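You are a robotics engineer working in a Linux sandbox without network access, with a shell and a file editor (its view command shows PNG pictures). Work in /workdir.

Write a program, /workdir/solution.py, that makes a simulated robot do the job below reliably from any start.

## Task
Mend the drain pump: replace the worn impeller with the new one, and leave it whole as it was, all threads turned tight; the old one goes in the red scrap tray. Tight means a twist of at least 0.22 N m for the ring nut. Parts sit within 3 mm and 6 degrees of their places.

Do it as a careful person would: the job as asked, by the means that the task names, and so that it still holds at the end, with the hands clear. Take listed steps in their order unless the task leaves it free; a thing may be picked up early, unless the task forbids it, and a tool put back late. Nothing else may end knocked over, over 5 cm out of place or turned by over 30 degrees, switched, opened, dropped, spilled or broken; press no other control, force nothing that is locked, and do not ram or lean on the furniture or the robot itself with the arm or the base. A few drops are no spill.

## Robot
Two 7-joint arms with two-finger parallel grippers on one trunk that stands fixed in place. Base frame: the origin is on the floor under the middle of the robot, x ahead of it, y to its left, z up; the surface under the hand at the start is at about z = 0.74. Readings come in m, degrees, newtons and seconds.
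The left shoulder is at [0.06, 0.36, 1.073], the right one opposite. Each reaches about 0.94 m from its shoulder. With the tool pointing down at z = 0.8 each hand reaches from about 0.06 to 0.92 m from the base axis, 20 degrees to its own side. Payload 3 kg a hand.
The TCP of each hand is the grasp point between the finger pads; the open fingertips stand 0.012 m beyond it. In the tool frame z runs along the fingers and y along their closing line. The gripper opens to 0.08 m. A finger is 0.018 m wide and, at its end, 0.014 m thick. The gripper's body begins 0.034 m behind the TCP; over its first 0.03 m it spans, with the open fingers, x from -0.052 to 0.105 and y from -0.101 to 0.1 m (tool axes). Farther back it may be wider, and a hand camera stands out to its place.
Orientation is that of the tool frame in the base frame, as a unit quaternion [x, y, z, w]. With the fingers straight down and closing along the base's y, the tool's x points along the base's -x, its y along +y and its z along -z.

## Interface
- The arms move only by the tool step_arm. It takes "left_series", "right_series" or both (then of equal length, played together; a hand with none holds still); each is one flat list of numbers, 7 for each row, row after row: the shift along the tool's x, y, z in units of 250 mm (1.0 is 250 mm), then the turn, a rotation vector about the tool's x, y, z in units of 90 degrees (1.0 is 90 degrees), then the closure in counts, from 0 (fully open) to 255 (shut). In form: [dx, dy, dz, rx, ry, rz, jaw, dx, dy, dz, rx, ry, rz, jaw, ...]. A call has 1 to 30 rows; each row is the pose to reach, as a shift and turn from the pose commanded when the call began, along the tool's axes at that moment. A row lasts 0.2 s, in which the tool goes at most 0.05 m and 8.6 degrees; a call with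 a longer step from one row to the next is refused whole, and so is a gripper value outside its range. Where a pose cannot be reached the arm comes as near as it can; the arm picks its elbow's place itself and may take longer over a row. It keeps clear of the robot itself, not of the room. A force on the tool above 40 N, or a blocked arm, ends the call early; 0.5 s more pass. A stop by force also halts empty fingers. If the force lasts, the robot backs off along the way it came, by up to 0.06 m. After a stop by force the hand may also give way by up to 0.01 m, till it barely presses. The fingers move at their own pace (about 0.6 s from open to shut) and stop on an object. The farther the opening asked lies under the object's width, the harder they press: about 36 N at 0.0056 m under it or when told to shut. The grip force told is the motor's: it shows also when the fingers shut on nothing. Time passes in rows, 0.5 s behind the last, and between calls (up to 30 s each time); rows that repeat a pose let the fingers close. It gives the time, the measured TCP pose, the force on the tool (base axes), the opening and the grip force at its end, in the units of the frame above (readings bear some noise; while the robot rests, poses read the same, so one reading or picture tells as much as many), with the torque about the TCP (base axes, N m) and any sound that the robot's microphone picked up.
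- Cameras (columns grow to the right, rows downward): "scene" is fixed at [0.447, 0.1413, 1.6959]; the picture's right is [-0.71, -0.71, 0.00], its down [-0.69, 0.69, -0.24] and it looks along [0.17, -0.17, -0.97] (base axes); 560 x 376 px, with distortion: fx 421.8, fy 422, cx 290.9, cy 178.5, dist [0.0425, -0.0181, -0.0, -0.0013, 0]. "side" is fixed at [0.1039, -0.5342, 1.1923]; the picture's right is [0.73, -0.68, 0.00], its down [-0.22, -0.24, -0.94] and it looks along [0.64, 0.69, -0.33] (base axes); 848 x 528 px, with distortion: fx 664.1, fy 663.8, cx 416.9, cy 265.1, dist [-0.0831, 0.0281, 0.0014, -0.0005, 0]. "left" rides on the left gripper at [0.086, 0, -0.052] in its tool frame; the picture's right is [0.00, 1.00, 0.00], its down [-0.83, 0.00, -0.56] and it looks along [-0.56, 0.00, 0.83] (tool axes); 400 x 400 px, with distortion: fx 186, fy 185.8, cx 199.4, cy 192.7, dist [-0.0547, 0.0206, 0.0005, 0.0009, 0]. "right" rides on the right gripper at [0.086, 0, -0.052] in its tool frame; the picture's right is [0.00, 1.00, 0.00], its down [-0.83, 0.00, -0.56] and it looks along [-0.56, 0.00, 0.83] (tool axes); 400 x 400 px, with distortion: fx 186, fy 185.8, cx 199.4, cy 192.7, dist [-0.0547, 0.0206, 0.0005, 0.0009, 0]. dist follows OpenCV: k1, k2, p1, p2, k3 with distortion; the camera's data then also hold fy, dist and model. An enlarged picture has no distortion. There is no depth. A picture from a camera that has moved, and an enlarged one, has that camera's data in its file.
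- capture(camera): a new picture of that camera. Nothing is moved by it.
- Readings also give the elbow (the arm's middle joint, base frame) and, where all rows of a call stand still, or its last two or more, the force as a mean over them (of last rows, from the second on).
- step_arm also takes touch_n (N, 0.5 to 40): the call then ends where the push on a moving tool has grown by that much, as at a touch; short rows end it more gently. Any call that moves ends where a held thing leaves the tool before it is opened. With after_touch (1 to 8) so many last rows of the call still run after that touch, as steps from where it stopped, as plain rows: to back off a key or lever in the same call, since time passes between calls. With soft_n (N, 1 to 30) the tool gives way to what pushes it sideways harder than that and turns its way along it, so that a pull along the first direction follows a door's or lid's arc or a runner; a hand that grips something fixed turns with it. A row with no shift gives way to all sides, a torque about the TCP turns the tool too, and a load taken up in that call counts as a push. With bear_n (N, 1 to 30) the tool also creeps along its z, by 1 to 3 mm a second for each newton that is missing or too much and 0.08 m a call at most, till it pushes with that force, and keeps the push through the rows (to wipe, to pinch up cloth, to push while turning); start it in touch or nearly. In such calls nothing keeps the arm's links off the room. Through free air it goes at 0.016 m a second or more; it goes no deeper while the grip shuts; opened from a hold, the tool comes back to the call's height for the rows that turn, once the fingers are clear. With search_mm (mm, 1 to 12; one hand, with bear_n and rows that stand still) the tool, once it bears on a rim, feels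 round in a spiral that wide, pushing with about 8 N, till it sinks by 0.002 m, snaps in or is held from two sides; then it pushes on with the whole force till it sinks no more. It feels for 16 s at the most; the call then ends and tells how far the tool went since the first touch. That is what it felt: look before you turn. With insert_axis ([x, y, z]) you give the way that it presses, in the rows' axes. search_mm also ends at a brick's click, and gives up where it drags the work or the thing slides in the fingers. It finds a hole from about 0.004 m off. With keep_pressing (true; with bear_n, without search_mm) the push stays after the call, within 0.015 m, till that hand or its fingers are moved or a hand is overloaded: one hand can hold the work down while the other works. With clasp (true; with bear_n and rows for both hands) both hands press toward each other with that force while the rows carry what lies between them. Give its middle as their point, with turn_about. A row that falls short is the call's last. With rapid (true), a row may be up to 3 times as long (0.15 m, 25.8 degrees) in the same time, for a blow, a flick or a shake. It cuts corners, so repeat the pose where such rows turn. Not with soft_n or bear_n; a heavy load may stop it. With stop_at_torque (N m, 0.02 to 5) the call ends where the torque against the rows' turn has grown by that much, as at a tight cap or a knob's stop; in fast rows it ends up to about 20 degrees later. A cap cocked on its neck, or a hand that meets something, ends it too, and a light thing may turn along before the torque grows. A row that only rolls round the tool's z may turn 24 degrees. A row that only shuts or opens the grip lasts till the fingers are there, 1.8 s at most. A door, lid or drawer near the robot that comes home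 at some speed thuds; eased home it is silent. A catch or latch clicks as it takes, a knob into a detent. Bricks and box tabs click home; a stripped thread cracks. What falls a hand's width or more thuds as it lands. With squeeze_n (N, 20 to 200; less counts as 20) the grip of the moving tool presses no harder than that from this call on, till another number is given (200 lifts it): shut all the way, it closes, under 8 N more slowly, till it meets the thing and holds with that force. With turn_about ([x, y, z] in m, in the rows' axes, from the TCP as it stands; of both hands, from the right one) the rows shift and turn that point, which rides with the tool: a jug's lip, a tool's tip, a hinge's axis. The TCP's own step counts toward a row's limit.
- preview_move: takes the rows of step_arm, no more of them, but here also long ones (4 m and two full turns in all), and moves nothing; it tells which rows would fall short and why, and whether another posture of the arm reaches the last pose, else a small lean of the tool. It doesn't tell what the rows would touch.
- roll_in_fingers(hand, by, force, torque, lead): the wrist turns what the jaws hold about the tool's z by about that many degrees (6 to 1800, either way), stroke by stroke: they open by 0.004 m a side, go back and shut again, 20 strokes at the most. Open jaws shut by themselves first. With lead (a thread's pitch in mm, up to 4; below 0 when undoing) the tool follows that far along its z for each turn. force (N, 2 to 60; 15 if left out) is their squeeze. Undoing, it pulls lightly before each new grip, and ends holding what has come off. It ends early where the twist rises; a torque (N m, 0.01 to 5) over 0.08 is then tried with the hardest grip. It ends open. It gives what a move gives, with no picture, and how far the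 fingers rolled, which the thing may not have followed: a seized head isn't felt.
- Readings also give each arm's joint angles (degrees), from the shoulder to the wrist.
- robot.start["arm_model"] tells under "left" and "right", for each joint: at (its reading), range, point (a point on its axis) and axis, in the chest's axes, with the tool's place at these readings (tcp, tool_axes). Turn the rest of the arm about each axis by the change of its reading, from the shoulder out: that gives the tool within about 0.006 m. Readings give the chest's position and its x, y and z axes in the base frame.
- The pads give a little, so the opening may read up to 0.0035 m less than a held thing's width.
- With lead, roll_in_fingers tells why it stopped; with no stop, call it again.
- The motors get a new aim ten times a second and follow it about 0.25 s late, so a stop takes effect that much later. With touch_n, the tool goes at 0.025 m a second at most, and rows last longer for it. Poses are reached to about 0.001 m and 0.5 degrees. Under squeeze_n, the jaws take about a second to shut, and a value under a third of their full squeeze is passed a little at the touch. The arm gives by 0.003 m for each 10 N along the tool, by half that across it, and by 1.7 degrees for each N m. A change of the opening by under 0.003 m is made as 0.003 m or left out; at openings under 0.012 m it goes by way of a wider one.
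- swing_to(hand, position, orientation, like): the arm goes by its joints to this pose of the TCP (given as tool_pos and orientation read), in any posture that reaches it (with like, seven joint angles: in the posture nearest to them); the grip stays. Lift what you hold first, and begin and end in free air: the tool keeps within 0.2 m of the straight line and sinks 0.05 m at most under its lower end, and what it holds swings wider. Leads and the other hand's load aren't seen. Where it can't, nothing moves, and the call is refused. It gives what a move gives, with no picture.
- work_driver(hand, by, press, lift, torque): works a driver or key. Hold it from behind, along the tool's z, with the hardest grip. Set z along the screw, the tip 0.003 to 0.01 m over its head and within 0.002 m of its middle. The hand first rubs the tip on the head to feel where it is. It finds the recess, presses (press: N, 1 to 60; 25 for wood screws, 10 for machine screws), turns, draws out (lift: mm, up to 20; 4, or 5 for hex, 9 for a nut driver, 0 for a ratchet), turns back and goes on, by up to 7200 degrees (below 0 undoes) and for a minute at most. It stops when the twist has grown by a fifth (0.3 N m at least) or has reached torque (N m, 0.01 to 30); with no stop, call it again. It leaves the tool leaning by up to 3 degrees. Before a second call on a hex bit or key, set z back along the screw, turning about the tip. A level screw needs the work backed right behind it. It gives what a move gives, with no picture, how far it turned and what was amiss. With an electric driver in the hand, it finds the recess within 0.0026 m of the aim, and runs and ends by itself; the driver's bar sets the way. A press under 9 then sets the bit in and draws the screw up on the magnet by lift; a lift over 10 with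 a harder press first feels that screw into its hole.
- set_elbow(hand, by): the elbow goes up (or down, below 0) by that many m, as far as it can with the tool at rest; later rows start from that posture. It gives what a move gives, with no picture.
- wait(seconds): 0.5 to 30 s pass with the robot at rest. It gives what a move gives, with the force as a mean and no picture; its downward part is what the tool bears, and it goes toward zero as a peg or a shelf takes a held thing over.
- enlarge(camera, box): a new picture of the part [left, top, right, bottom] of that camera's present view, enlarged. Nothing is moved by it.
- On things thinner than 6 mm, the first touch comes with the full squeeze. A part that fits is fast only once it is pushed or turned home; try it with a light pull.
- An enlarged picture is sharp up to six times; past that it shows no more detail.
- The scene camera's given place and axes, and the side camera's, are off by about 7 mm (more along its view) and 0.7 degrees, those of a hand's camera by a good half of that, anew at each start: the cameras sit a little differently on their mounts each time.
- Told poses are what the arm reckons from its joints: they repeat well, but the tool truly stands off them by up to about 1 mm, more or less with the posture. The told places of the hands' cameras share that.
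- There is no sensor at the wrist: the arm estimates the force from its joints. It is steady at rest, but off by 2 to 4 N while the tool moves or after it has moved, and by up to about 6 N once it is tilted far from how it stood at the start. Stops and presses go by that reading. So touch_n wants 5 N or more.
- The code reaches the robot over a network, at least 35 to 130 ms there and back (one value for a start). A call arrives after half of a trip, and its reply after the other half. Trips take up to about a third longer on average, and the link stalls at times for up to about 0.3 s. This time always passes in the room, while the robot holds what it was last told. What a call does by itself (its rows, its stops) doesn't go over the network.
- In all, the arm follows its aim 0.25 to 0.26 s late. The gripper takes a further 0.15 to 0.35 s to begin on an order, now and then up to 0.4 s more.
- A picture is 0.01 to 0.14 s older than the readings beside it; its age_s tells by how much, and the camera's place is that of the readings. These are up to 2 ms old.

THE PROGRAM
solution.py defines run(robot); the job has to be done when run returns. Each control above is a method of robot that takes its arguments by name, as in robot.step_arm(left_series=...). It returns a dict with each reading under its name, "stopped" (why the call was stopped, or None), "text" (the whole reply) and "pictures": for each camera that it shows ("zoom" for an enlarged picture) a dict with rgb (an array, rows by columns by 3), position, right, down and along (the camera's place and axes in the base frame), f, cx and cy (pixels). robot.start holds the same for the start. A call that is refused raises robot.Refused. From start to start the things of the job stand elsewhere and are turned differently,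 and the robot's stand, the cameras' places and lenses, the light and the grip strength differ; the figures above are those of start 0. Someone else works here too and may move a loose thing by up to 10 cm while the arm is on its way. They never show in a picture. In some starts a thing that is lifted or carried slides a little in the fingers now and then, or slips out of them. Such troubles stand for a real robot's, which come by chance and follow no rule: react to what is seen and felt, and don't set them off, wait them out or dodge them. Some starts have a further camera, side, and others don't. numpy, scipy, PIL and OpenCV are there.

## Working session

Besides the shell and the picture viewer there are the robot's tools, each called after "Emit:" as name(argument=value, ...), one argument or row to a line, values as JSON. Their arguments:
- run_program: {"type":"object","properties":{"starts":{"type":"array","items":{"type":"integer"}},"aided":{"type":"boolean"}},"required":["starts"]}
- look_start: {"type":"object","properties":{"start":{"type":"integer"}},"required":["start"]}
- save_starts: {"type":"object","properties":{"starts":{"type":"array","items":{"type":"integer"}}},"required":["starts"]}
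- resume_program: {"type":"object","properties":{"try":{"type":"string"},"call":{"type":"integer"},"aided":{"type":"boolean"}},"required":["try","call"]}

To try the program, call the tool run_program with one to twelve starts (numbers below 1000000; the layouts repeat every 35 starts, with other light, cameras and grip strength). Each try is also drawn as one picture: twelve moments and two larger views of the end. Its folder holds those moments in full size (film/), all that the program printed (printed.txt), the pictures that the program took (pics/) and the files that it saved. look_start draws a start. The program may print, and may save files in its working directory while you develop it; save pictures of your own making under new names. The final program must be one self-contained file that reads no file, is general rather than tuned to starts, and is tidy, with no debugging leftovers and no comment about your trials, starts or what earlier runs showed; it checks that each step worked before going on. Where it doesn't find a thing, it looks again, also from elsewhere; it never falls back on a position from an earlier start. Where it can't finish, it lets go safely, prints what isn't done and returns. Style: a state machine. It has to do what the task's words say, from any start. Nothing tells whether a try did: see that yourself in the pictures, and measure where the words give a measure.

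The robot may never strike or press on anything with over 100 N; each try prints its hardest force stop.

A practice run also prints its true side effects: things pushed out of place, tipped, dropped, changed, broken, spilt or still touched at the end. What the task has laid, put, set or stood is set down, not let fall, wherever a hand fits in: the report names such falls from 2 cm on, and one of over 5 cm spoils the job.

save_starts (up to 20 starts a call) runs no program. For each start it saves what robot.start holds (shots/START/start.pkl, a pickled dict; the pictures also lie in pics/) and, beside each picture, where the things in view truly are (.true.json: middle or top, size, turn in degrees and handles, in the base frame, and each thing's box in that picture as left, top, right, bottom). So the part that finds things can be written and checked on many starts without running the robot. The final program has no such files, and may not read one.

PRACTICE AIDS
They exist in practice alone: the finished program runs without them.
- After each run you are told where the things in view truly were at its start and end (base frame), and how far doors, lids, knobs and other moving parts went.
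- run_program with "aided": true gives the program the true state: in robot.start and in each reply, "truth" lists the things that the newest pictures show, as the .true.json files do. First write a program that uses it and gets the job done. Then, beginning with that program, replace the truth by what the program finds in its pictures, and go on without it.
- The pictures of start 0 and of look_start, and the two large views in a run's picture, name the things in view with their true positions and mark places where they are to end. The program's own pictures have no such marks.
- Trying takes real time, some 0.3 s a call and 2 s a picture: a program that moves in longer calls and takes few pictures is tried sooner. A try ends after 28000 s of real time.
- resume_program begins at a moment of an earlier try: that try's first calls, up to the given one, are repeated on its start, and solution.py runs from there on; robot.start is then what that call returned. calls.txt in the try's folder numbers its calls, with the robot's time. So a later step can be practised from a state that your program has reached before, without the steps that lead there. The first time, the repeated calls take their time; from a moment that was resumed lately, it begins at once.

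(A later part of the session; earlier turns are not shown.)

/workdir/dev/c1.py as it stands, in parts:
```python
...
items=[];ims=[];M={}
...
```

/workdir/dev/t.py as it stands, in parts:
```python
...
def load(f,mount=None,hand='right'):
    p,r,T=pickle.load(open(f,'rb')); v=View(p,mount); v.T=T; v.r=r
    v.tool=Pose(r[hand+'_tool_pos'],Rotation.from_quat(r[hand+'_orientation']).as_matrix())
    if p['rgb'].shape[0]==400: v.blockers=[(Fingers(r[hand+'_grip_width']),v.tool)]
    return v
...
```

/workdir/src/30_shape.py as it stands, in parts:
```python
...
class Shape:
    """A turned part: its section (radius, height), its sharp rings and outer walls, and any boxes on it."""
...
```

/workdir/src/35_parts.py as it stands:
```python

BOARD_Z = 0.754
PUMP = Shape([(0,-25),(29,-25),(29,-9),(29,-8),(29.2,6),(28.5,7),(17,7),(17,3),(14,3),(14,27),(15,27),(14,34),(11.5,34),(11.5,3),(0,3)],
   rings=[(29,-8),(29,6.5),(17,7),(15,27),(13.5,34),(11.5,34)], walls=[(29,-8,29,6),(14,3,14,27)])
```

```bash
cd /workdir; cat src/40_see.py; cat dev/t.py; cat dev/c1.py
```

```text
# ---------------------------------------------------------------- pictures and edge fitting

class View:
    """A picture with its camera; mount is the camera's true place relative to its told one."""

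    def __init__(self, picture, mount=None):
        self.rgb = picture["rgb"]
        axes = np.stack([picture["right"], picture["down"], picture["along"]], 1)
        self.told = Pose(picture["position"], Rotation.from_matrix(axes).as_matrix())
        self.camera = self.told @ mount if mount else self.told
        self.f, self.centre = picture["f"], np.array([picture["cx"], picture["cy"]])
        self.dist = np.array(picture.get("dist", np.zeros(5)), float)
        self.blockers = []
        self._gradient = None

    def project(self, points, camera=None):
        local = (camera or self.camera).to_local(points)
        xy = local[..., :2] / np.maximum(local[..., 2:], 0.005)
        r2 = np.minimum((xy ** 2).sum(-1, keepdims=True), 4.0)
        return self.centre + self.f * xy * (1 + self.dist[0] * r2 + self.dist[1] * r2 ** 2)

    def on_level(self, pixel, z):
        """Where the ray through a pixel meets the height z."""
        ray = self.camera.R @ np.append((np.asarray(pixel) - self.centre) / self.f, 1)
        return self.camera.p + ray * (z - self.camera.p[2]) / ray[2]

    def scale(self, point):
        """Pixels to the metre at a point."""
        return self.f / max(self.camera.to_local(point)[2], 0.02)

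    def shows(self, pixels, margin=3):
        return ((pixels >= margin) & (pixels < np.array(self.rgb.shape[1::-1]) - margin)).all(-1)

    def sample(self, image, pixels):
        pixels = np.asarray(pixels, np.float32)
        return cv2.remap(image, pixels[..., 0], pixels[..., 1], cv2.INTER_LINEAR, borderMode=cv2.BORDER_REPLICATE)

    @property
    def gradient(self):
        """Slopes of log brightness and of two log colour ratios, to the right and downward."""
        if self._gradient is None:
            red, green, blue = cv2.split(np.log(cv2.GaussianBlur(self.rgb.astype(np.float32), (0, 0), 1.0) + 10))
            tones = cv2.merge([(red + green + blue) / 3, 1.2 * (blue - red), 1.2 * (green - (red + blue) / 2)])
            self._gradient = [cv2.Sobel(tones, cv2.CV_32F, dx, 1 - dx, scale=1 / 8) for dx in (1, 0)]
        return self._gradient

    def strength(self, right, down, normal):
        """From 0 to 1, how much slopes look like an edge with this normal; and the slope across that edge."""
        across = np.linalg.norm(right * normal[..., :1] + down * normal[..., 1:], axis=-1)
        along = np.linalg.norm(down * normal[..., :1] - right * normal[..., 1:], axis=-1)
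        straight = np.clip(1 - 3 * (along / (across + 1e-6)) ** 2, 0, 1)
        return straight * across ** 2 / (across ** 2 + 0.025 ** 2), across


Edges = namedtuple("Edges", "points pixels normals")
Fit = namedtuple("Fit", "pose match mount")


def visible_edges(view, shape, pose, spacing=1.0 * MM):
    """The shape's edges that are in the picture and hidden neither by itself nor by the view's blockers."""
    points, tangents = shape.edges(pose.to_local(view.camera.p), spacing)
    world = pose.to_world(points)
    rays = world[:, None] + unit(view.camera.p - world)[:, None] * np.geomspace(0.6 * MM, 0.06, 48)[:, None]
    pixels = view.project(world)
    seen = view.shows(pixels)
    for body, place in [(shape, pose)] + view.blockers:
        seen[seen] = ~body.contains(place.to_local(rays[seen])).any(1)
    direction = unit(view.project(world + 0.1 * MM * tangents @ pose.R.T) - pixels)
    return Edges(points[seen], pixels[seen], direction[seen][:, ::-1] * [1, -1])


def edge_peaks(view, edges, reach):
    """Along each edge point's normal: the offsets in pixels, and the strengths, of the picture's edges."""
    steps = np.arange(-reach - 1, reach + 2.0)
    tangents = edges.normals[:, ::-1] * [-1, 1]
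    line = edges.pixels[:, None] + steps[:, None] * edges.normals[:, None]
    right, down = (np.mean([view.sample(g, line + k * tangents[:, None]) for k in (-2, 0, 2)], 0) for g in view.gradient)
    strength, slope = view.strength(right, down, edges.normals[:, None])
    before, here, after = slope[:, :-2], slope[:, 1:-1], slope[:, 2:]
    peak = (here > before) & (here >= after)
    offset = steps[1:-1] + peak * 0.5 * (before - after) / np.minimum(before - 2 * here + after, -1e-9)
    return offset, strength[:, 1:-1] * peak


def match_of(view, shape, pose):
    """From 0 to 1, how well the picture bears out the shape's edges."""
    edges = visible_edges(view, shape, pose)
    if len(edges.points) < 20:
        return 0.0
    offset, strength = edge_peaks(view, edges, 4)
    slack = max(1.0, 0.35 * MM * view.scale(pose.p))
    return float((strength * np.exp(-0.5 * (offset / slack) ** 2)).max(1).mean())


def edge_maps(view, blur):
    """For twelve directions of the normal, how near each pixel is to an edge of that direction."""
    right, down = view.gradient
    grid = np.stack(np.meshgrid(*(np.arange(n, dtype=np.float32) for n in view.rgb.shape[1::-1])), -1)
    maps = []
    for k in range(12):
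        normal = heading(15 * k)[:2].astype(np.float32)
        strength, slope = view.strength(right, down, normal)
        peak = (slope > view.sample(slope, grid - normal)) & (slope >= view.sample(slope, grid + normal))
        spread = cv2.GaussianBlur((strength * peak).astype(np.float32), (0, 0), blur)
        maps.append(np.minimum(spread * blur * 2.5, 1))
    return maps


def search(view, shape, guesses, reach, count=3):
    """Slide each guessed pose over its level, as far as reach, and give the likeliest placements."""
    scale = view.scale(guesses[0].p)
    maps = edge_maps(view, max(1.2, 0.7 * MM * scale))
    span = int(reach * scale) + 1
    maps = [np.pad(m, span) for m in maps]
    found = []
    for guess in guesses:
        edges = visible_edges(view, shape, guess, 1.5 * MM)
        if len(edges.points) < 15:
            continue
        votes = np.zeros((2 * span + 1,) * 2, np.float32)
        sectors = np.round(np.degrees(np.arctan2(edges.normals[:, 1], edges.normals[:, 0])) / 15).astype(int) % 12
        for (u, v), sector in zip(np.round(edges.pixels).astype(int), sectors):
            votes += maps[sector][v:v + 2 * span + 1, u:u + 2 * span + 1]
        row, column = np.unravel_index(votes.argmax(), votes.shape)
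        middle = guess.to_world(shape.middle)
        moved = view.on_level(view.project(middle) + [column - span, row - span], middle[2])
        found.append((votes.max() / len(sectors), guess.shifted(moved - middle)))
    return [pose for _, pose in sorted(found, key=lambda f: -f[0])[:count]]


def refine(views, shape, pose, freedom, frame=None, mount=None, mount_freedom=(0,) * 6, start=1.5 * MM):
    """Pull the shape's edges onto those of the pictures.

    freedom tells how far the part may shift along and turn about the axes of frame (0: not at all);
    mount_freedom does so for the camera on its mount.
    """
    frame = frame or Pose(pose.p)
    spread = np.array([*freedom, *mount_freedom], float)
    free = np.flatnonzero(spread)

    def placed(x):
        full = np.zeros(12)
        full[free] = x * spread[free]
        part = frame @ Pose(full[:3], turn(full[3:6])) @ frame.inverse() @ pose
        return part, mount and mount @ Pose(full[6:9], turn(full[9:]))

    def offsets(x, sets):
        part, moved = placed(x)
        return np.concatenate([
            ((view.project(part.to_world(e.points), moved and view.told @ moved) - e.pixels) * e.normals).sum(1)
            for view, e in sets])

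    x = np.zeros(len(free))
    for window in np.geomspace(start, 0.3 * MM, 4):
        part, moved = placed(x)
        for view in views if moved else ():
            view.camera = view.told @ moved
        sets = [(view, visible_edges(view, shape, part)) for view in views]
        sets = [(view, edges) for view, edges in sets if len(edges.points) >= 20]
        if not sets:
            return Fit(pose, 0.0, mount)
        width = max(1.0, window * np.mean([view.scale(part.p) for view, _ in sets]))
        where, strength = map(np.concatenate, zip(*(edge_peaks(view, e, int(3 * width)) for view, e in sets)))
        jacobian = np.stack([offsets(x + 1e-3 * step, sets) / 1e-3 for step in np.eye(len(x))], 1)
        change = np.zeros(len(x))
        for _ in range(8):
            pull = strength * np.exp(-0.5 * ((where - (jacobian @ change)[:, None]) / width) ** 2)
            total = pull.sum(1)
            aim = (pull * where).sum(1) / (total + 1e-9)
            weighted = jacobian.T * (total / (total + 0.3)) / (2 * width) ** 2
            change = np.linalg.solve(weighted @ jacobian + np.eye(len(x)), weighted @ aim - x)
        x = x + change
    part, moved = placed(x)
    for view in views if moved else ():
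        view.camera = view.told @ moved
    return Fit(part, float(np.mean([match_of(view, shape, part) for view in views])), moved)

import glob,pickle,sys,time
exec(''.join(open(f).read() for f in sorted(glob.glob('/workdir/src/[1-4]*.py'))))
np.set_printoptions(precision=4,suppress=True,linewidth=170)
def load(f,mount=None,hand='right'):
    p,r,T=pickle.load(open(f,'rb')); v=View(p,mount); v.T=T; v.r=r
    v.tool=Pose(r[hand+'_tool_pos'],Rotation.from_quat(r[hand+'_orientation']).as_matrix())
    if p['rgb'].shape[0]==400: v.blockers=[(Fingers(r[hand+'_grip_width']),v.tool)]
    return v
def draw(v,bodies,k=2,gamma=0.6):
    im=cv2.resize((255*(v.rgb/255.)**gamma).astype(np.uint8),None,fx=k,fy=k,interpolation=cv2.INTER_CUBIC)
    for s,p in bodies:
        for u in visible_edges(v,s,p).pixels: cv2.circle(im,tuple(np.round(((u+.5)*k-.5)*16).astype(int)),14,(255,40,0),-1,cv2.LINE_AA,4)
    return im
def sheet(ims,cols,f='/workdir/v/a.png',w=None):
    if w: ims=[cv2.resize(i,(w,int(i.shape[0]*w/i.shape[1])),interpolation=cv2.INTER_AREA) for i in ims]
    h=max(i.shape[0] for i in ims); w=max(i.shape[1] for i in ims)
    W=np.zeros((h*((len(ims)+cols-1)//cols),w*cols,3),np.uint8)
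    for k,i in enumerate(ims): W[h*(k//cols):h*(k//cols)+i.shape[0],w*(k%cols):w*(k%cols)+i.shape[1]]=i
    cv2.imwrite(f,W[...,::-1])
def tomo(items,rs,zs):
    "items: (view,pose); edge score of circles about the axis"
    H=np.zeros((len(zs),len(rs)))
    for v,pose in items:
        a=np.linspace(0,2*np.pi,90,endpoint=False)
        c=np.stack([np.cos(a),np.sin(a),0*a],1); t=np.stack([-np.sin(a),np.cos(a),0*a],1)
        for i,z in enumerate(zs):
            P=pose.to_world(rs[:,None,None]*MM*c+z*MM*UP); px=v.project(P); d=unit(v.project(P+1e-4*t@pose.R.T)-px); n=d[...,::-1]*[1,-1]
            g=[[v.sample(q,px+k*n) for q in v.gradient] for k in (-1,0,1)]
            s=[v.strength(*q,n) for q in g]
            H[i]+=(s[1][0]*(s[1][1]>=s[0][1])*(s[1][1]>=s[2][1])*v.shows(px)).mean(1)
    return H/len(items)
def peaks(H,rs,zs,n=14):
    Hs=ndimage.gaussian_filter(H,1); m=(Hs==ndimage.maximum_filter(Hs,7))
    L=sorted([(Hs[i,j],rs[j],zs[i]) for i,j in zip(*np.nonzero(m))],reverse=True)[:n]
    print('  '.join('(%.1f,%.1f):%.2f'%(r,z,h) for h,r,z in L))
def heat(H,k=4): 
    return cv2.applyColorMap(cv2.resize((255*H/H.max()).astype(np.uint8)[::-1],None,fx=k,fy=k),cv2.COLORMAP_INFERNO)[...,::-1]
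def calib(vs,P,shape):
    est=[]
    for v in vs:
        g=search(v,shape,[Pose(P)],0.012,1)[0]; f=refine([v],shape,g,[.003,.003,.003,0,0,0]); est.append(f.pose.p)
    # linear start: P_i = P - Rcam_i t
    A=np.concatenate([np.hstack([np.eye(3),-v.told.R]) for v in vs]+[np.hstack([np.zeros((3,3)),np.eye(3)*.1])]); b=np.concatenate(est+[np.zeros(3)])
    s=np.linalg.lstsq(A,b,rcond=None)[0]
    return refine(vs,shape,Pose(s[:3]),[.003,.003,.003,0,0,0],mount=Pose(s[3:]),mount_freedom=[.003]*3+[.5]*3)
exec(open('/workdir/dev/t.py').read())
items=[];ims=[];M={}
for d in sorted(glob.glob('/workdir/runs/011_*')):
    vs=[load(f'{d}/p{k}.pkl') for k in range(6)]
    P=at_height(vs[0].T['ring nut']['centre'],0.820); t=time.time()
    f=calib(vs,P,PUMP); M[d]=(f.mount.p,f.mount.R)
    print(d[-8:],(f.pose.p-P)*1e3,'%.2f'%f.match,f.mount.p*1e3,turn_vector(f.mount.R),'%.1fs'%(time.time()-t))
    items+=[(v,f.pose) for v in vs]
    if not ims: ims=[draw(v,[(PUMP,f.pose)]) for v in vs[1:6:2]]
pickle.dump(M,open('/workdir/dev/mounts.pkl','wb'))
rs=np.arange(9,32,.2); zs=np.arange(-28,37,.2)
H=tomo(items[::2][:18]+items[1::2][:12],rs,zs); peaks(H,rs,zs)
sheet([cv2.resize(heat(H),None,fx=.6,fy=.6)]+ims[:2],3,w=None)
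```

```bash
cd /workdir; cat dev/xlib.py; cat dev/e8.py; cat tab.py; python3 tab.py; nproc; free -g
```

```text
import numpy as np, pickle, json
from PIL import Image
from scipy.spatial.transform import Rotation as Rot
np.set_printoptions(precision=4,suppress=True,linewidth=160)
DOWN=np.diag([-1.,1,-1])
def Rz(d): return Rot.from_euler('z',d,degrees=True).as_matrix()
def Ry(d): return Rot.from_euler('y',d,degrees=True).as_matrix()
def ori(yaw,lean=0): return Rz(yaw)@Ry(-lean)@DOWN
class X:
    def __init__(s,robot):
        s.robot=robot; s.r=robot.start; s.jaw={'left':0,'right':0}; s.n=0; s.T={}; s.upd(s.r)
    def upd(s,r):
        if 'right_tool_pos' in r: s.r=r
        for t in (r.get('truth') or []):
            if isinstance(t,dict): s.T[t['name']]=t
        return r
    def pose(s,h):
        return np.array(s.r[h+'_tool_pos']),Rot.from_quat(s.r[h+'_orientation']).as_matrix()
    def show(s,h,tag,r=None):
        r=r or s.r
        if tag=='go' and not r['stopped']: return
        print(tag,'p',r[h+'_tool_pos'],'yaw %.1f'%np.degrees(np.arctan2(-s.pose(h)[1][0,1],s.pose(h)[1][1,1])),'F',r[h+'_wrist_force'],'T',r[h+'_ft_torque'],'w',r[h+'_grip_width'],r[h+'_finger_force'],(r['stopped'] or '')[:130],[l for l in r['text'].split('chest axes')[1].split('\n')[1:] if 'allow' not in l and 'stopped in' not in l] or '')
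    def go(s,h,p=None,R=None,jaw=None,step=0.04,dstep=8,hold=0,tag=None,**kw):
        p0,R0=s.pose(h)
        p=p0 if p is None else np.array(p,float); R=R0 if R is None else R
        if jaw is not None: s.jaw[h]=jaw
        d=R0.T@(p-p0); w=Rot.from_matrix(R0.T@R).as_rotvec(degrees=True)
        n=int(max(1,np.ceil(np.linalg.norm(d)/step),np.ceil(np.linalg.norm(w)/dstep)))
        if n+hold>30:
            f=28/n if not hold else (30-hold)/n
            s.go(h,p0+(p-p0)*f*.95,R0@Rot.from_rotvec(w*f*.95,degrees=True).as_matrix(),step=step,dstep=dstep,**kw)
            if s.r['stopped'] or np.linalg.norm(s.pose(h)[0]-(p0+(p-p0)*f*.95))>0.005: return s.r
            return s.go(h,p,R,step=step,dstep=dstep,hold=hold,tag=tag,**kw)
        rows=[]
        for i in list(range(1,n+1))+[n]*hold: rows+=list(d*i/n/0.25)+list(w*i/n/90)+[s.jaw[h]]
        r=s.upd(s.robot.step_arm(**{h+'_series':[float(x) for x in rows]},**kw))
        s.show(h,tag or 'go')
        return r
    def rel(s,h,d=(0,0,0),w=(0,0,0),n=1,jaw=None,hold=0,tag='rel',**kw):
        if jaw is not None: s.jaw[h]=jaw
        rows=[]; d=np.array(d,float); w=np.array(w,float)
        for i in list(range(1,n+1))+[n]*hold: rows+=list(d*i/n/0.25)+list(w*i/n/90)+[s.jaw[h]]
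        r=s.upd(s.robot.step_arm(**{h+'_series':[float(x) for x in rows]},**kw))
        s.show(h,tag)
        return r
    def zoom(s,cam,P,half,name,view=None):
        c=view or s.r['pictures'].get(cam) or s.upd(s.robot.capture(camera=cam))['pictures'][cam]
        v=np.array(P)-c['position']; z=v@c['along']
        u=c['cx']+c['f']*(v@c['right'])/z; w=c['cy']+c['f']*(v@c['down'])/z; k=c['f']*half/z
        H,W=c['rgb'].shape[:2]
        box=[max(0,int(u-k)),max(0,int(w-k)),min(W,int(u+k)),min(H,int(w+k))]
        r=s.robot.enlarge(camera=cam,box=box); 
        for t in (r.get('truth') or []): s.T[t['name']]=t
        p=r['pictures']['zoom']; Image.fromarray(p['rgb']).save(name+'.png')
        pickle.dump((p,{k:v for k,v in s.r.items() if k!='pictures'},s.T),open(name+'.pkl','wb'))

        return r
    def tr(s,*ns):
        for n in ns:
            t=s.T.get(n)
            if t: print('      ',n,t['centre'],t['yaw'],t['tilt'],t['foot_top_z'])
    def cam(s,h):
        p,R=s.pose(h)
        return dict(position=p+R@[0.086,0,-0.052],right=R[:,1],down=R@[-.8267,0,-.5626],along=R@[-.5626,0,.8267],f=186,cx=199.4,cy=192.7,rgb=np.zeros((400,400,3)))
    def hz(s,h,P,half,name): return s.zoom(h,P,half,name,s.cam(h))
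    def look(s,*ns):
        r=s.robot.enlarge(camera='side',box=[240,250,720,520])
        for t in r['truth']: s.T[t['name']]=t
        s.tr(*ns)
def run(robot):
    x=X(robot); h='right'
    P=np.array(x.T['ring nut']['centre']); N=np.array(x.T['new impeller']['centre'])
    if 'pump cover' not in x.T: pass
    x.go('left',[0.38,0.45,1.05]); x.go(h,[0.38,-0.45,1.05])
    sc=robot.start['pictures']['scene']
    x.zoom('scene',P*[1,1,0]+[0,0,.754],0.30,'sc0',sc)
    x.zoom('scene',P*[1,1,0]+[0,-0.13,.754],0.17,'sc1',sc)
    x.zoom('scene',P*[1,1,0]+[0,0.13,.754],0.17,'sc2',sc)
    az=np.degrees(np.arctan2(P[1]+.36,P[0]-.06)); e=np.array([np.cos(np.radians(az)),np.sin(np.radians(az)),0])
    for k,(yaw,lean,back,z) in enumerate([(0,0,0.025,0.93),(0,-20,0.025,0.89),(-80,0,0.02,0.89),(90,0,0.02,0.89),(180,0,0.02,0.90),(180,25,0.02,0.89)]):
        if k==3: x.go(h,None,ori(az))
        x.go(h,P*[1,1,0]-back*e+[0,0,z],Rz(az+yaw)@Ry(lean)@DOWN,hold=2)
        x.hz(h,P+[0,0,0.008],0.046,'p%d'%k)
    az=np.degrees(np.arctan2(N[1]+.36,N[0]-.06)); e=np.array([np.cos(np.radians(az)),np.sin(np.radians(az)),0])
    far=np.hypot(N[1]+.36,N[0]-.06)>0.79 or N[0]>P[0]+0.04
    x.go(h,x.pose(h)[0]+[0,0,0.03])
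    if far:
        R=Rz(az+180)@Ry(30)@DOWN
        x.go(h,N-0.14*R[:,2],R,hold=2); x.hz(h,N,0.04,'n0')
        if abs(N[1]-P[1])>0.1: x.go(h,N-0.07*R[:,2],R,hold=2); x.hz(h,N,0.04,'n1')
    else:
        x.go(h,None,ori(az+90)); x.go(h,N+[0,0,0.12],ori(az),hold=2); x.hz(h,N,0.04,'n0')
        x.go(h,N+[0,0,0.09],ori(az),hold=2); x.hz(h,N,0.04,'n1')
    r=x.rel(h,jaw=255,hold=3,tag='grip')
import json,pickle,glob
import numpy as np
for s in range(35):
    T={}
    for f in glob.glob(f'shots/{s}/pics/*.true.json'):
        for t in json.load(open(f))['things']: T[t['name']]=t
    st=pickle.load(open(f'shots/{s}/start.pkl','rb'))
    g=lambda n: T[n]['centre'] if n in T else None
    p=np.array(g('ring nut'))
    rel=lambda n: (np.array(g(n))-p).round(3)[:2].tolist() if n in T else None
    print(s,'S' if 'side' in st['pictures'] else '-',p.tolist(),T['ring nut']['yaw'],'new',rel('new impeller'),'tray',rel('red scrap tray'),'leaf',g('drain pump leaflet'),st['pictures']['scene']['position'].round(2).tolist(),st['pictures']['scene']['f'], st['pictures']['right']['f'],st['pictures']['right']['rgb'].shape[:2])
0 S [0.655, 0.0, 0.819] -90.0 new [-0.045, -0.109] tray [0.02, 0.215] leaf [0.943, -0.017, 0.873] [0.45, 0.14, 1.7] 421.8 186.0 (400, 400)
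1 S [0.755, 0.0, 0.819] -90.0 new [0.076, 0.034] tray [0.02, 0.215] leaf None [0.45, -0.06, 1.67] 522.1 186.0 (400, 400)
2 S [0.755, -0.1, 0.819] -90.0 new [-0.024, -0.214] tray [0.02, 0.215] leaf None [0.63, -0.23, 1.7] 513.2 186.0 (400, 400)
3 S [0.755, -0.15, 0.819] -90.0 new [-0.021, -0.15] tray [0.02, 0.215] leaf None [0.45, -0.03, 1.68] 522.1 186.0 (400, 400)
4 S [0.755, -0.1, 0.819] -90.0 new [-0.019, -0.174] tray [0.02, 0.215] leaf None [0.53, -0.26, 1.68] 522.1 186.0 (400, 400)
5 S [0.705, -0.05, 0.819] -90.0 new [0.045, -0.145] tray [0.02, 0.215] leaf None [0.47, -0.15, 1.65] 522.1 186.0 (400, 400)
6 S [0.655, -0.1, 0.819] -90.0 new [-0.051, -0.183] tray [0.02, 0.215] leaf [0.909, -0.019, 0.873] [0.36, -0.01, 1.72] 522.1 186.0 (400, 400)
7 S [0.805, -0.1, 0.819] -90.0 new [0.018, -0.117] tray [0.02, 0.215] leaf None [0.51, -0.19, 1.67] 522.1 186.0 (400, 400)
8 S [0.705, -0.05, 0.819] -90.0 new [0.05, -0.134] tray [0.02, 0.215] leaf None [0.44, -0.13, 1.66] 494.4 186.0 (400, 400)
9 S [0.705, 0.05, 0.819] -90.0 new [-0.013, -0.131] tray [0.02, 0.215] leaf None [0.52, 0.09, 1.69] 502.6 186.0 (400, 400)
10 S [0.755, -0.15, 0.819] -90.0 new [-0.002, -0.139] tray [0.02, 0.215] leaf None [0.5, -0.04, 1.68] 515.1 186.0 (400, 400)
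11 S [0.755, -0.05, 0.819] -90.0 new [0.044, -0.125] tray [0.02, 0.215] leaf None [0.55, -0.01, 1.72] 522.1 186.0 (400, 400)
12 S [0.705, -0.1, 0.819] -90.0 new [0.073, -0.11] tray [0.02, 0.215] leaf None [0.48, -0.09, 1.68] 505.0 186.0 (400, 400)
13 S [0.705, -0.1, 0.819] -90.0 new [0.015, -0.094] tray [0.02, 0.215] leaf None [0.26, -0.22, 1.98] 522.1 186.0 (400, 400)
14 S [0.655, 0.0, 0.819] -90.0 new [0.035, -0.154] tray [0.02, 0.215] leaf None [0.45, 0.13, 1.7] 431.9 186.0 (400, 400)
15 S [0.705, -0.05, 0.819] -90.0 new [0.077, 0.042] tray [0.02, 0.215] leaf None [0.42, 0.09, 1.66] 511.9 186.0 (400, 400)
16 S [0.705, 0.05, 0.819] -90.0 new [-0.01, -0.201] tray [0.02, 0.215] leaf None [0.63, 0.12, 1.72] 463.5 186.0 (400, 400)
17 S [0.755, -0.05, 0.819] -90.0 new [-0.006, -0.208] tray [0.02, 0.215] leaf None [0.51, -0.28, 1.68] 522.1 186.0 (400, 400)
18 S [0.755, -0.1, 0.819] -90.0 new [-0.006, -0.132] tray [0.02, 0.215] leaf None [0.55, -0.0, 1.69] 456.3 186.0 (400, 400)
19 S [0.705, -0.1, 0.819] -90.0 new [0.088, -0.024] tray [0.02, 0.215] leaf None [0.43, -0.04, 1.68] 522.1 186.0 (400, 400)
20 S [0.705, -0.1, 0.819] -90.0 new [-0.001, -0.202] tray [0.02, 0.215] leaf None [0.34, -0.13, 2.01] 522.1 186.0 (400, 400)
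21 S [0.705, -0.05, 0.819] -90.0 new [0.081, -0.009] tray [0.02, 0.215] leaf None [0.48, -0.08, 1.69] 486.6 186.0 (400, 400)
22 S [0.755, -0.05, 0.819] -90.0 new [0.088, 0.009] tray [0.02, 0.215] leaf None [0.55, 0.04, 1.71] 522.1 186.0 (400, 400)
23 S [0.705, -0.05, 0.819] -90.0 new [0.074, -0.065] tray [0.02, 0.215] leaf None [0.45, -0.05, 1.7] 522.1 186.0 (400, 400)
24 S [0.655, -0.05, 0.819] -90.0 new [0.039, -0.114] tray [0.02, 0.215] leaf None [0.26, -0.16, 1.99] 522.1 186.0 (400, 400)
25 S [0.655, -0.05, 0.819] -90.0 new [-0.018, -0.165] tray [0.02, 0.215] leaf [0.919, -0.073, 0.873] [0.39, -0.06, 1.69] 522.1 186.0 (400, 400)
26 S [0.805, -0.05, 0.819] -90.0 new [0.044, -0.176] tray [0.02, 0.215] leaf None [0.84, 0.01, 1.72] 427.6 186.0 (400, 400)
27 S [0.705, 0.05, 0.819] -90.0 new [0.067, -0.07] tray [0.02, 0.215] leaf None [0.47, 0.21, 1.67] 446.5 186.0 (400, 400)
28 S [0.705, -0.05, 0.819] -90.0 new [0.042, -0.16] tray [0.02, 0.215] leaf None [0.44, -0.0, 1.73] 522.1 186.0 (400, 400)
29 S [0.755, -0.1, 0.819] -90.0 new [0.092, 0.008] tray [0.02, 0.215] leaf None [0.5, -0.03, 1.69] 522.1 186.0 (400, 400)
30 S [0.755, 0.0, 0.819] -90.0 new [0.074, 0.062] tray [0.02, 0.215] leaf None [0.5, -0.13, 1.66] 522.1 186.0 (400, 400)
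31 S [0.755, -0.1, 0.819] -90.0 new [0.045, -0.144] tray [0.02, 0.215] leaf None [0.51, -0.03, 1.68] 522.1 186.0 (400, 400)
32 S [0.805, -0.1, 0.819] -90.0 new [0.041, -0.122] tray [0.02, 0.215] leaf None [0.68, 0.02, 1.73] 522.1 186.0 (400, 400)
33 S [0.805, -0.05, 0.819] -90.0 new [0.016, -0.117] tray [0.02, 0.215] leaf None [0.57, -0.04, 1.72] 522.1 186.0 (400, 400)
34 S [0.755, -0.05, 0.819] -90.0 new [-0.009, -0.229] tray [0.02, 0.215] leaf None [0.54, -0.17, 1.71] 394.0 186.0 (400, 400)
2
               total        used        free      shared  buff/cache   available
Mem:               3           0           3           0           0           3
Swap:              0           0           0
```

```bash
cd /workdir; cat dev/mont.py; ls runs/011_start1 runs/006_start0 runs/007_start0 runs/008_start0; python3 dev/mont.py v/a.png 4 400 runs/011_start3/p0.png runs/011_start3/p1.png runs/011_start3/p5.png runs/011_start3/n1.png runs/006_start0/b0.png runs/006_start0/b2.png runs/006_start0/b3.png runs/006_start0/b5.png runs/006_start0/b12.png runs/006_start0/b6.png runs/006_start0/b9.png runs/007_start0/b10.png
```

```text
import sys
from PIL import Image
out,cols,w=sys.argv[1],int(sys.argv[2]),int(sys.argv[3]); fs=sys.argv[4:]
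ims=[Image.open(f).convert('RGB') for f in fs]
ims=[i.resize((w,int(i.height*w/i.width)),Image.LANCZOS) for i in ims]
h=max(i.height for i in ims)
W=Image.new('RGB',(w*cols,h*((len(ims)+cols-1)//cols)))
for k,i in enumerate(ims): W.paste(i,(w*(k%cols),h*(k//cols)))
W.save(out)
runs/006_start0:
b0.pkl
b0.png
b1.pkl
b1.png
b11.pkl
b11.png
b12.pkl
b12.png
b2.pkl
b2.png
b3.pkl
b3.png
b4.pkl
b4.png
b5.pkl
b5.png
b6.pkl
b6.png
b7.pkl
b7.png
b8.pkl
b8.png
b9.pkl
b9.png
c0.pkl
c0.png
c1.pkl
c1.png
c2.pkl
c2.png
c3.pkl
c3.png
c4.pkl
c4.png
c5.pkl
c5.png
c6.pkl
c6.png
calls.txt
film
film.png
pics
printed.txt
solution.py

runs/007_start0:
b10.pkl
b10.png
b14.pkl
b14.png
calls.txt
film
film.png
n0.pkl
n0.png
n1.pkl
n1.png
n2.pkl
n2.png
n3.pkl
n3.png
n4.pkl
n4.png
pics
printed.txt
solution.py

runs/008_start0:
calls.txt
d0.pkl
d0.png
d1.pkl
d1.png
film
film.png
pics
printed.txt
solution.py

runs/011_start1:
calls.txt
film
film.png
n0.pkl
n0.png
p0.pkl
p0.png
p1.pkl
p1.png
p2.pkl
p2.png
p3.pkl
p3.png
p4.pkl
p4.png
p5.pkl
p5.png
pics
printed.txt
sc0.pkl
sc0.png
sc1.pkl
sc1.png
sc2.pkl
sc2.png
solution.py
```

View /workdir/v/a.png

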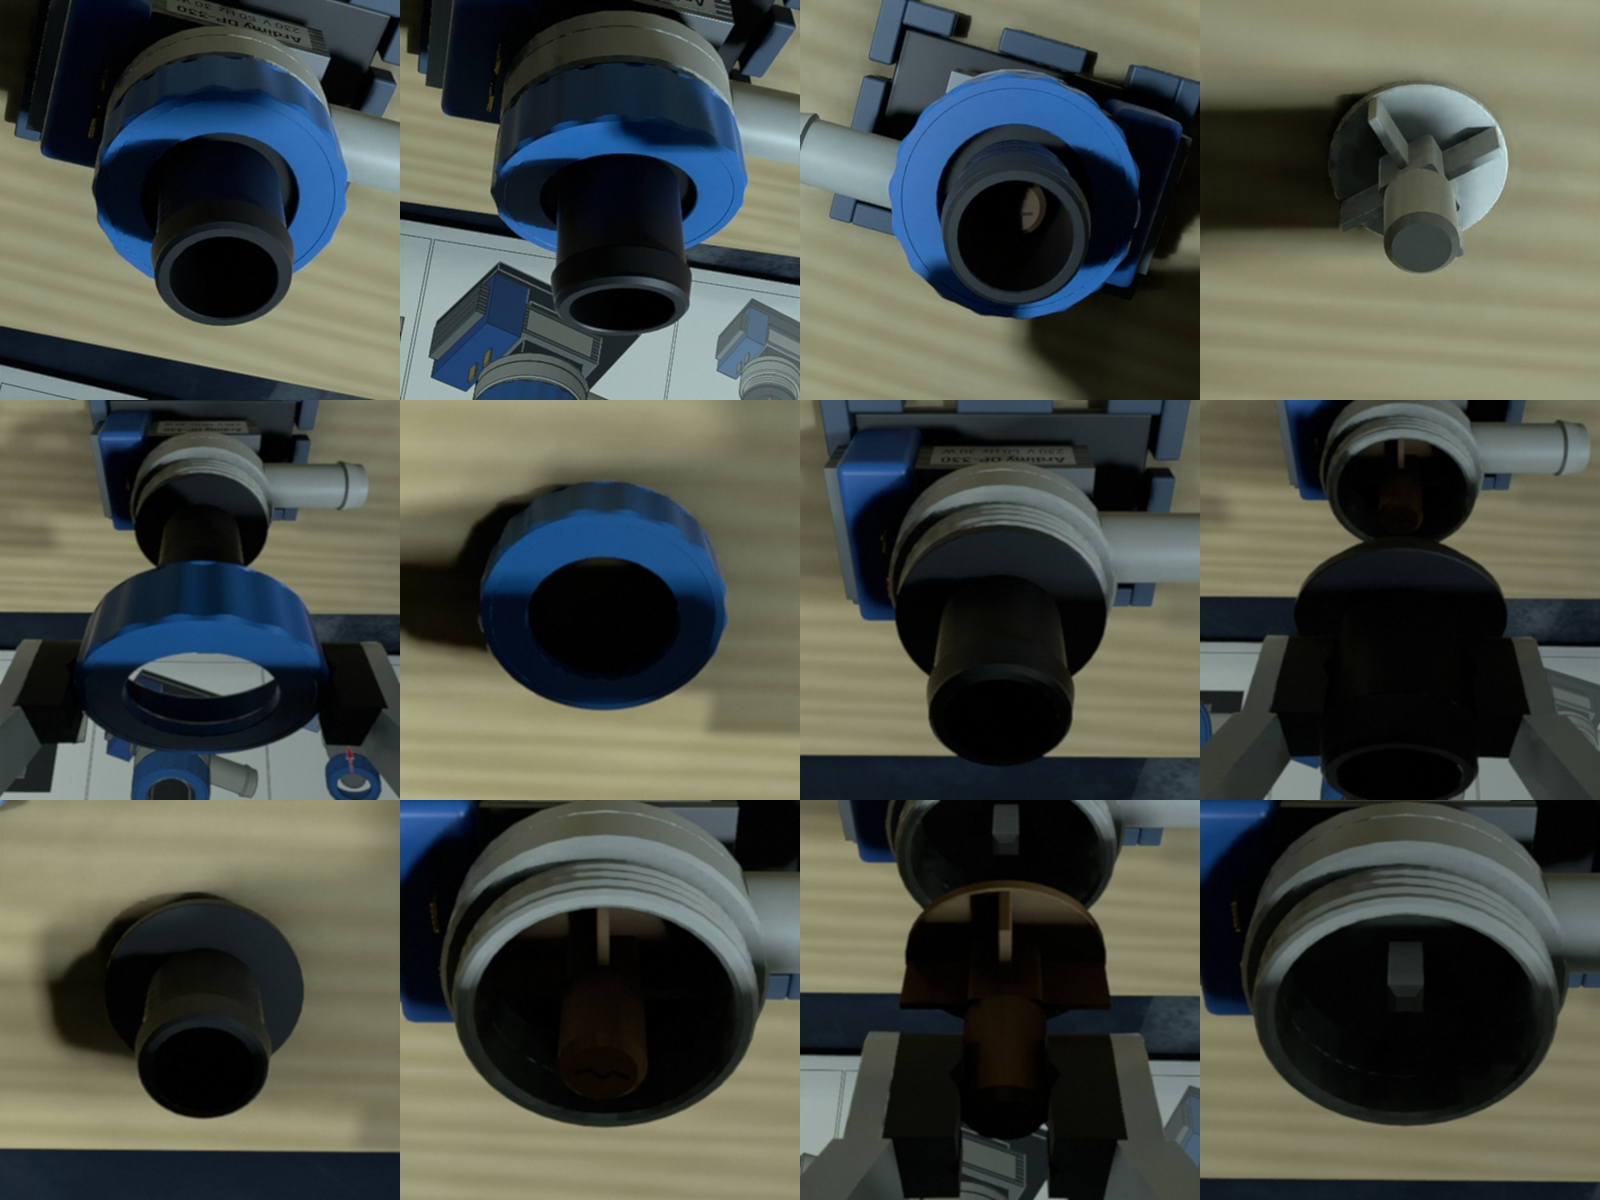

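```bash
cd /workdir; python3 - <<'E'
import re
s=open('src/35_parts.py').read()
s='''

BOARD_Z = 0.754
PUMP = Shape([(0,-25),(29,-25),(29,-9),(29,-7.5),(29.2,6.5),(28.5,7.3),(17.8,7.3),(17.8,4),(14,4),(14,27),(15,27.2),(14,33),(13.2,34.1),(11,34.1),(11,3),(0,3)],
   rings=[(29.2,-7.5),(28.7,7.3),(17.8,7.3),(15,27.2),(13.2,34.1),(11,34.1),(14,4.1),(26.4,7.3)], walls=[(29.2,-7,29.2,6),(14,4,14,27)])
'''
open('src/35_parts.py','w').write(s)
E
python3 dev/c1.py; python3 - <<'E'
import pickle
p,r,T=pickle.load(open('/workdir/runs/011_start3/p0.pkl','rb'))
for k,v in T.items(): print(k,v)
E
```

```text
1_start1 [ 0.447  -0.7287 -0.4818] 0.68 [ 1.7881 -5.9612 -5.08  ] [-0.9379 -0.5838  0.4868] 1.3s
_start13 [-0.3248 -0.6314 -0.6794] 0.71 [ 1.9576 -5.7946  0.0654] [-0.1807 -0.0799  0.3799] 1.3s
_start16 [0.6729 0.2623 0.2049] 0.66 [ 0.8938  1.3401 -0.221 ] [ 0.389  -0.2762 -0.1616] 1.3s
_start19 [ 0.2947 -0.9782 -1.1419] 0.70 [-0.7703 -0.4415  0.886 ] [-0.6188 -0.629  -0.059 ] 1.3s
_start24 [ 0.1225  0.5673 -0.4964] 0.71 [ 1.7096 -2.7971 -2.2448] [-0.4016 -0.2475  0.5669] 1.4s
_start26 [ 0.586  -0.1304 -0.4461] 0.61 [ 2.933  -1.1273 -3.7098] [-0.6379 -0.1056 -0.3747] 1.5s
_start29 [0.4527 0.3572 0.0867] 0.62 [ 0.7352 -2.3607 -1.0062] [-0.1298 -0.1226 -0.1431] 1.5s
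1_start3 [-0.0638 -0.3959 -0.2652] 0.66 [-2.2711 -1.4293  1.8934] [-0.6293 -0.3048  0.9486] 1.4s
1_start6 [-0.3017  0.605   0.3862] 0.71 [-0.1816  1.7685  2.6343] [-0.1144 -0.3034  0.5207] 1.4s
1_start8 [-1.0273 -0.2638 -0.3325] 0.69 [-1.2151  2.5619 -1.1253] [-0.6417 -0.1445  0.3309] 1.3s
(11.0,34.0):0.27  (14.0,33.2):0.26  (13.0,34.2):0.24  (17.8,7.0):0.20  (28.6,7.4):0.20  (26.4,7.4):0.18  (15.0,27.2):0.16  (14.0,4.0):0.15  (29.2,-7.8):0.13  (29.0,-24.4):0.12  (27.4,4.6):0.10  (26.6,10.2):0.09  (28.4,-11.2):0.09  (15.0,30.2):0.09
new impeller {'name': 'new impeller', 'centre': [0.734, -0.3, 0.77], 'size': [0.038, 0.038, 0.032], 'yaw': -56.0, 'tilt': 0, 'foot_top_z': [0.754, 0.786]}
pump cover {'name': 'pump cover', 'centre': [0.755, -0.15, 0.834], 'size': [0.05, 0.05, 0.04], 'yaw': -90.0, 'tilt': 0, 'foot_top_z': [0.814, 0.854]}
ring nut {'name': 'ring nut', 'centre': [0.755, -0.15, 0.819], 'size': [0.059, 0.059, 0.015], 'yaw': -90.0, 'tilt': 0, 'foot_top_z': [0.812, 0.827]}
worn impeller {'name': 'worn impeller', 'centre': [0.755, -0.15, 0.816], 'size': [0.038, 0.038, 0.032], 'yaw': -90.0, 'tilt': 0, 'foot_top_z': [0.8, 0.832]}
pump scrap {'name': 'pump scrap', 'top': [0.775, 0.065, 0.758], 'size': [0.114, 0.094], 'yaw': -90.0}
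red scrap tray {'name': 'red scrap tray', 'centre': [0.775, 0.065, 0.769], 'size': [0.12, 0.1, 0.03], 'yaw': -90.0, 'tilt': 0, 'foot_top_z': [0.754, 0.784]}
drain pump body {'name': 'drain pump body', 'centre': [0.755, -0.143, 0.787], 'size': [0.113, 0.06, 0.066], 'yaw': -90.0, 'tilt': 0, 'foot_top_z': [0.754, 0.82]}
drain pump board {'name': 'drain pump board', 'centre': [0.755, -0.15, 0.751], 'size': [0.6, 0.26, 0.023], 'yaw': -90.0, 'tilt': 0, 'foot_top_z': [0.74, 0.763]}
drain pump leaflet {'name': 'drain pump leaflet', 'centre': [1.016, -0.131, 0.873], 'size': [0.42, 0.193, 0.265], 'yaw': -94.0, 'tilt': 0, 'foot_top_z': [0.74, 1.005]}
```

View /workdir/v/a.png

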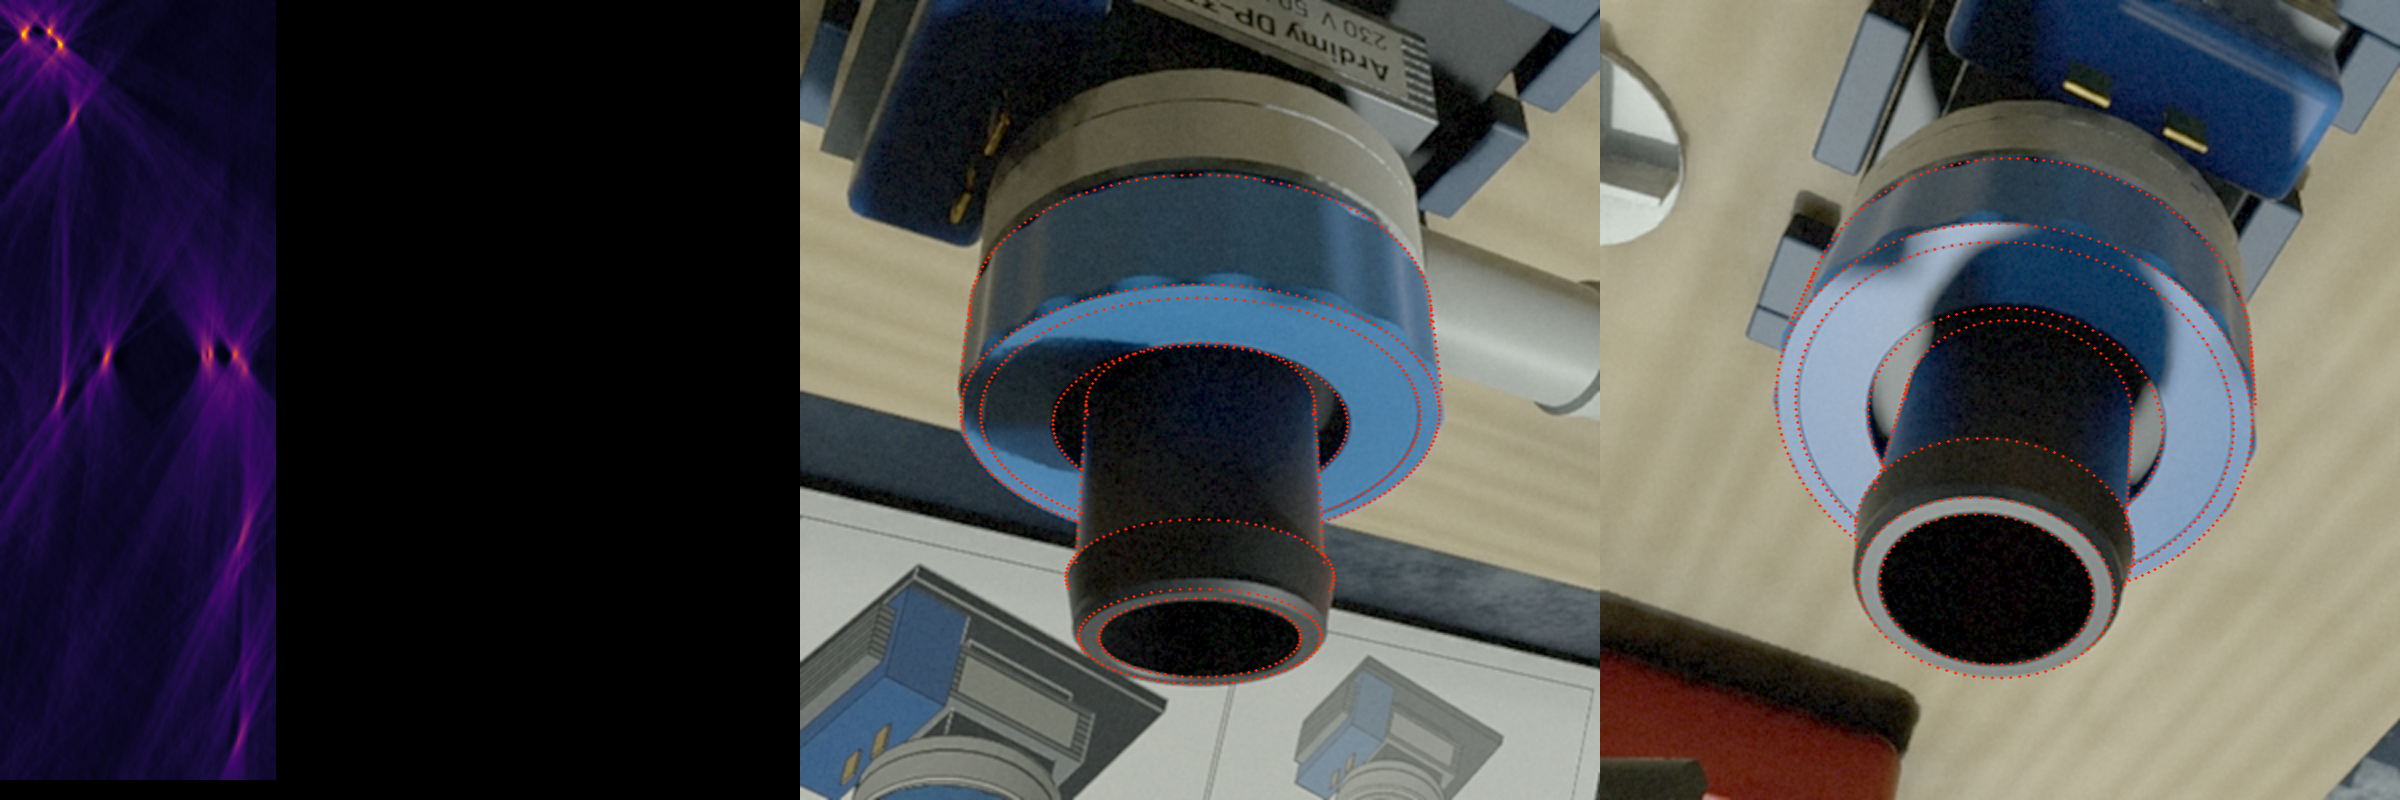

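```bash
cd /workdir; python3 dev/mont.py v/a.png 3 560 runs/011_start1/sc0.png runs/011_start13/sc0.png runs/011_start26/sc0.png runs/011_start6/sc1.png runs/011_start19/sc1.png runs/011_start24/sc2.png shots/20/pics/*scene.png shots/34/pics/*scene.png shots/9/pics/*scene.png; python3 - <<'E'
import json,glob
from collections import Counter
c=Counter()
for f in glob.glob('/workdir/shots/*/pics/*.true.json'):
    for t in json.load(open(f))['things']:
        if t['name'] in('worn impeller','drain pump body','red scrap tray'): c[t['name'],t['yaw']]+=1
print(c)
E
```

```text
Counter({('worn impeller', -90.0): 140, ('red scrap tray', -90.0): 140, ('drain pump body', -90.0): 136})
```

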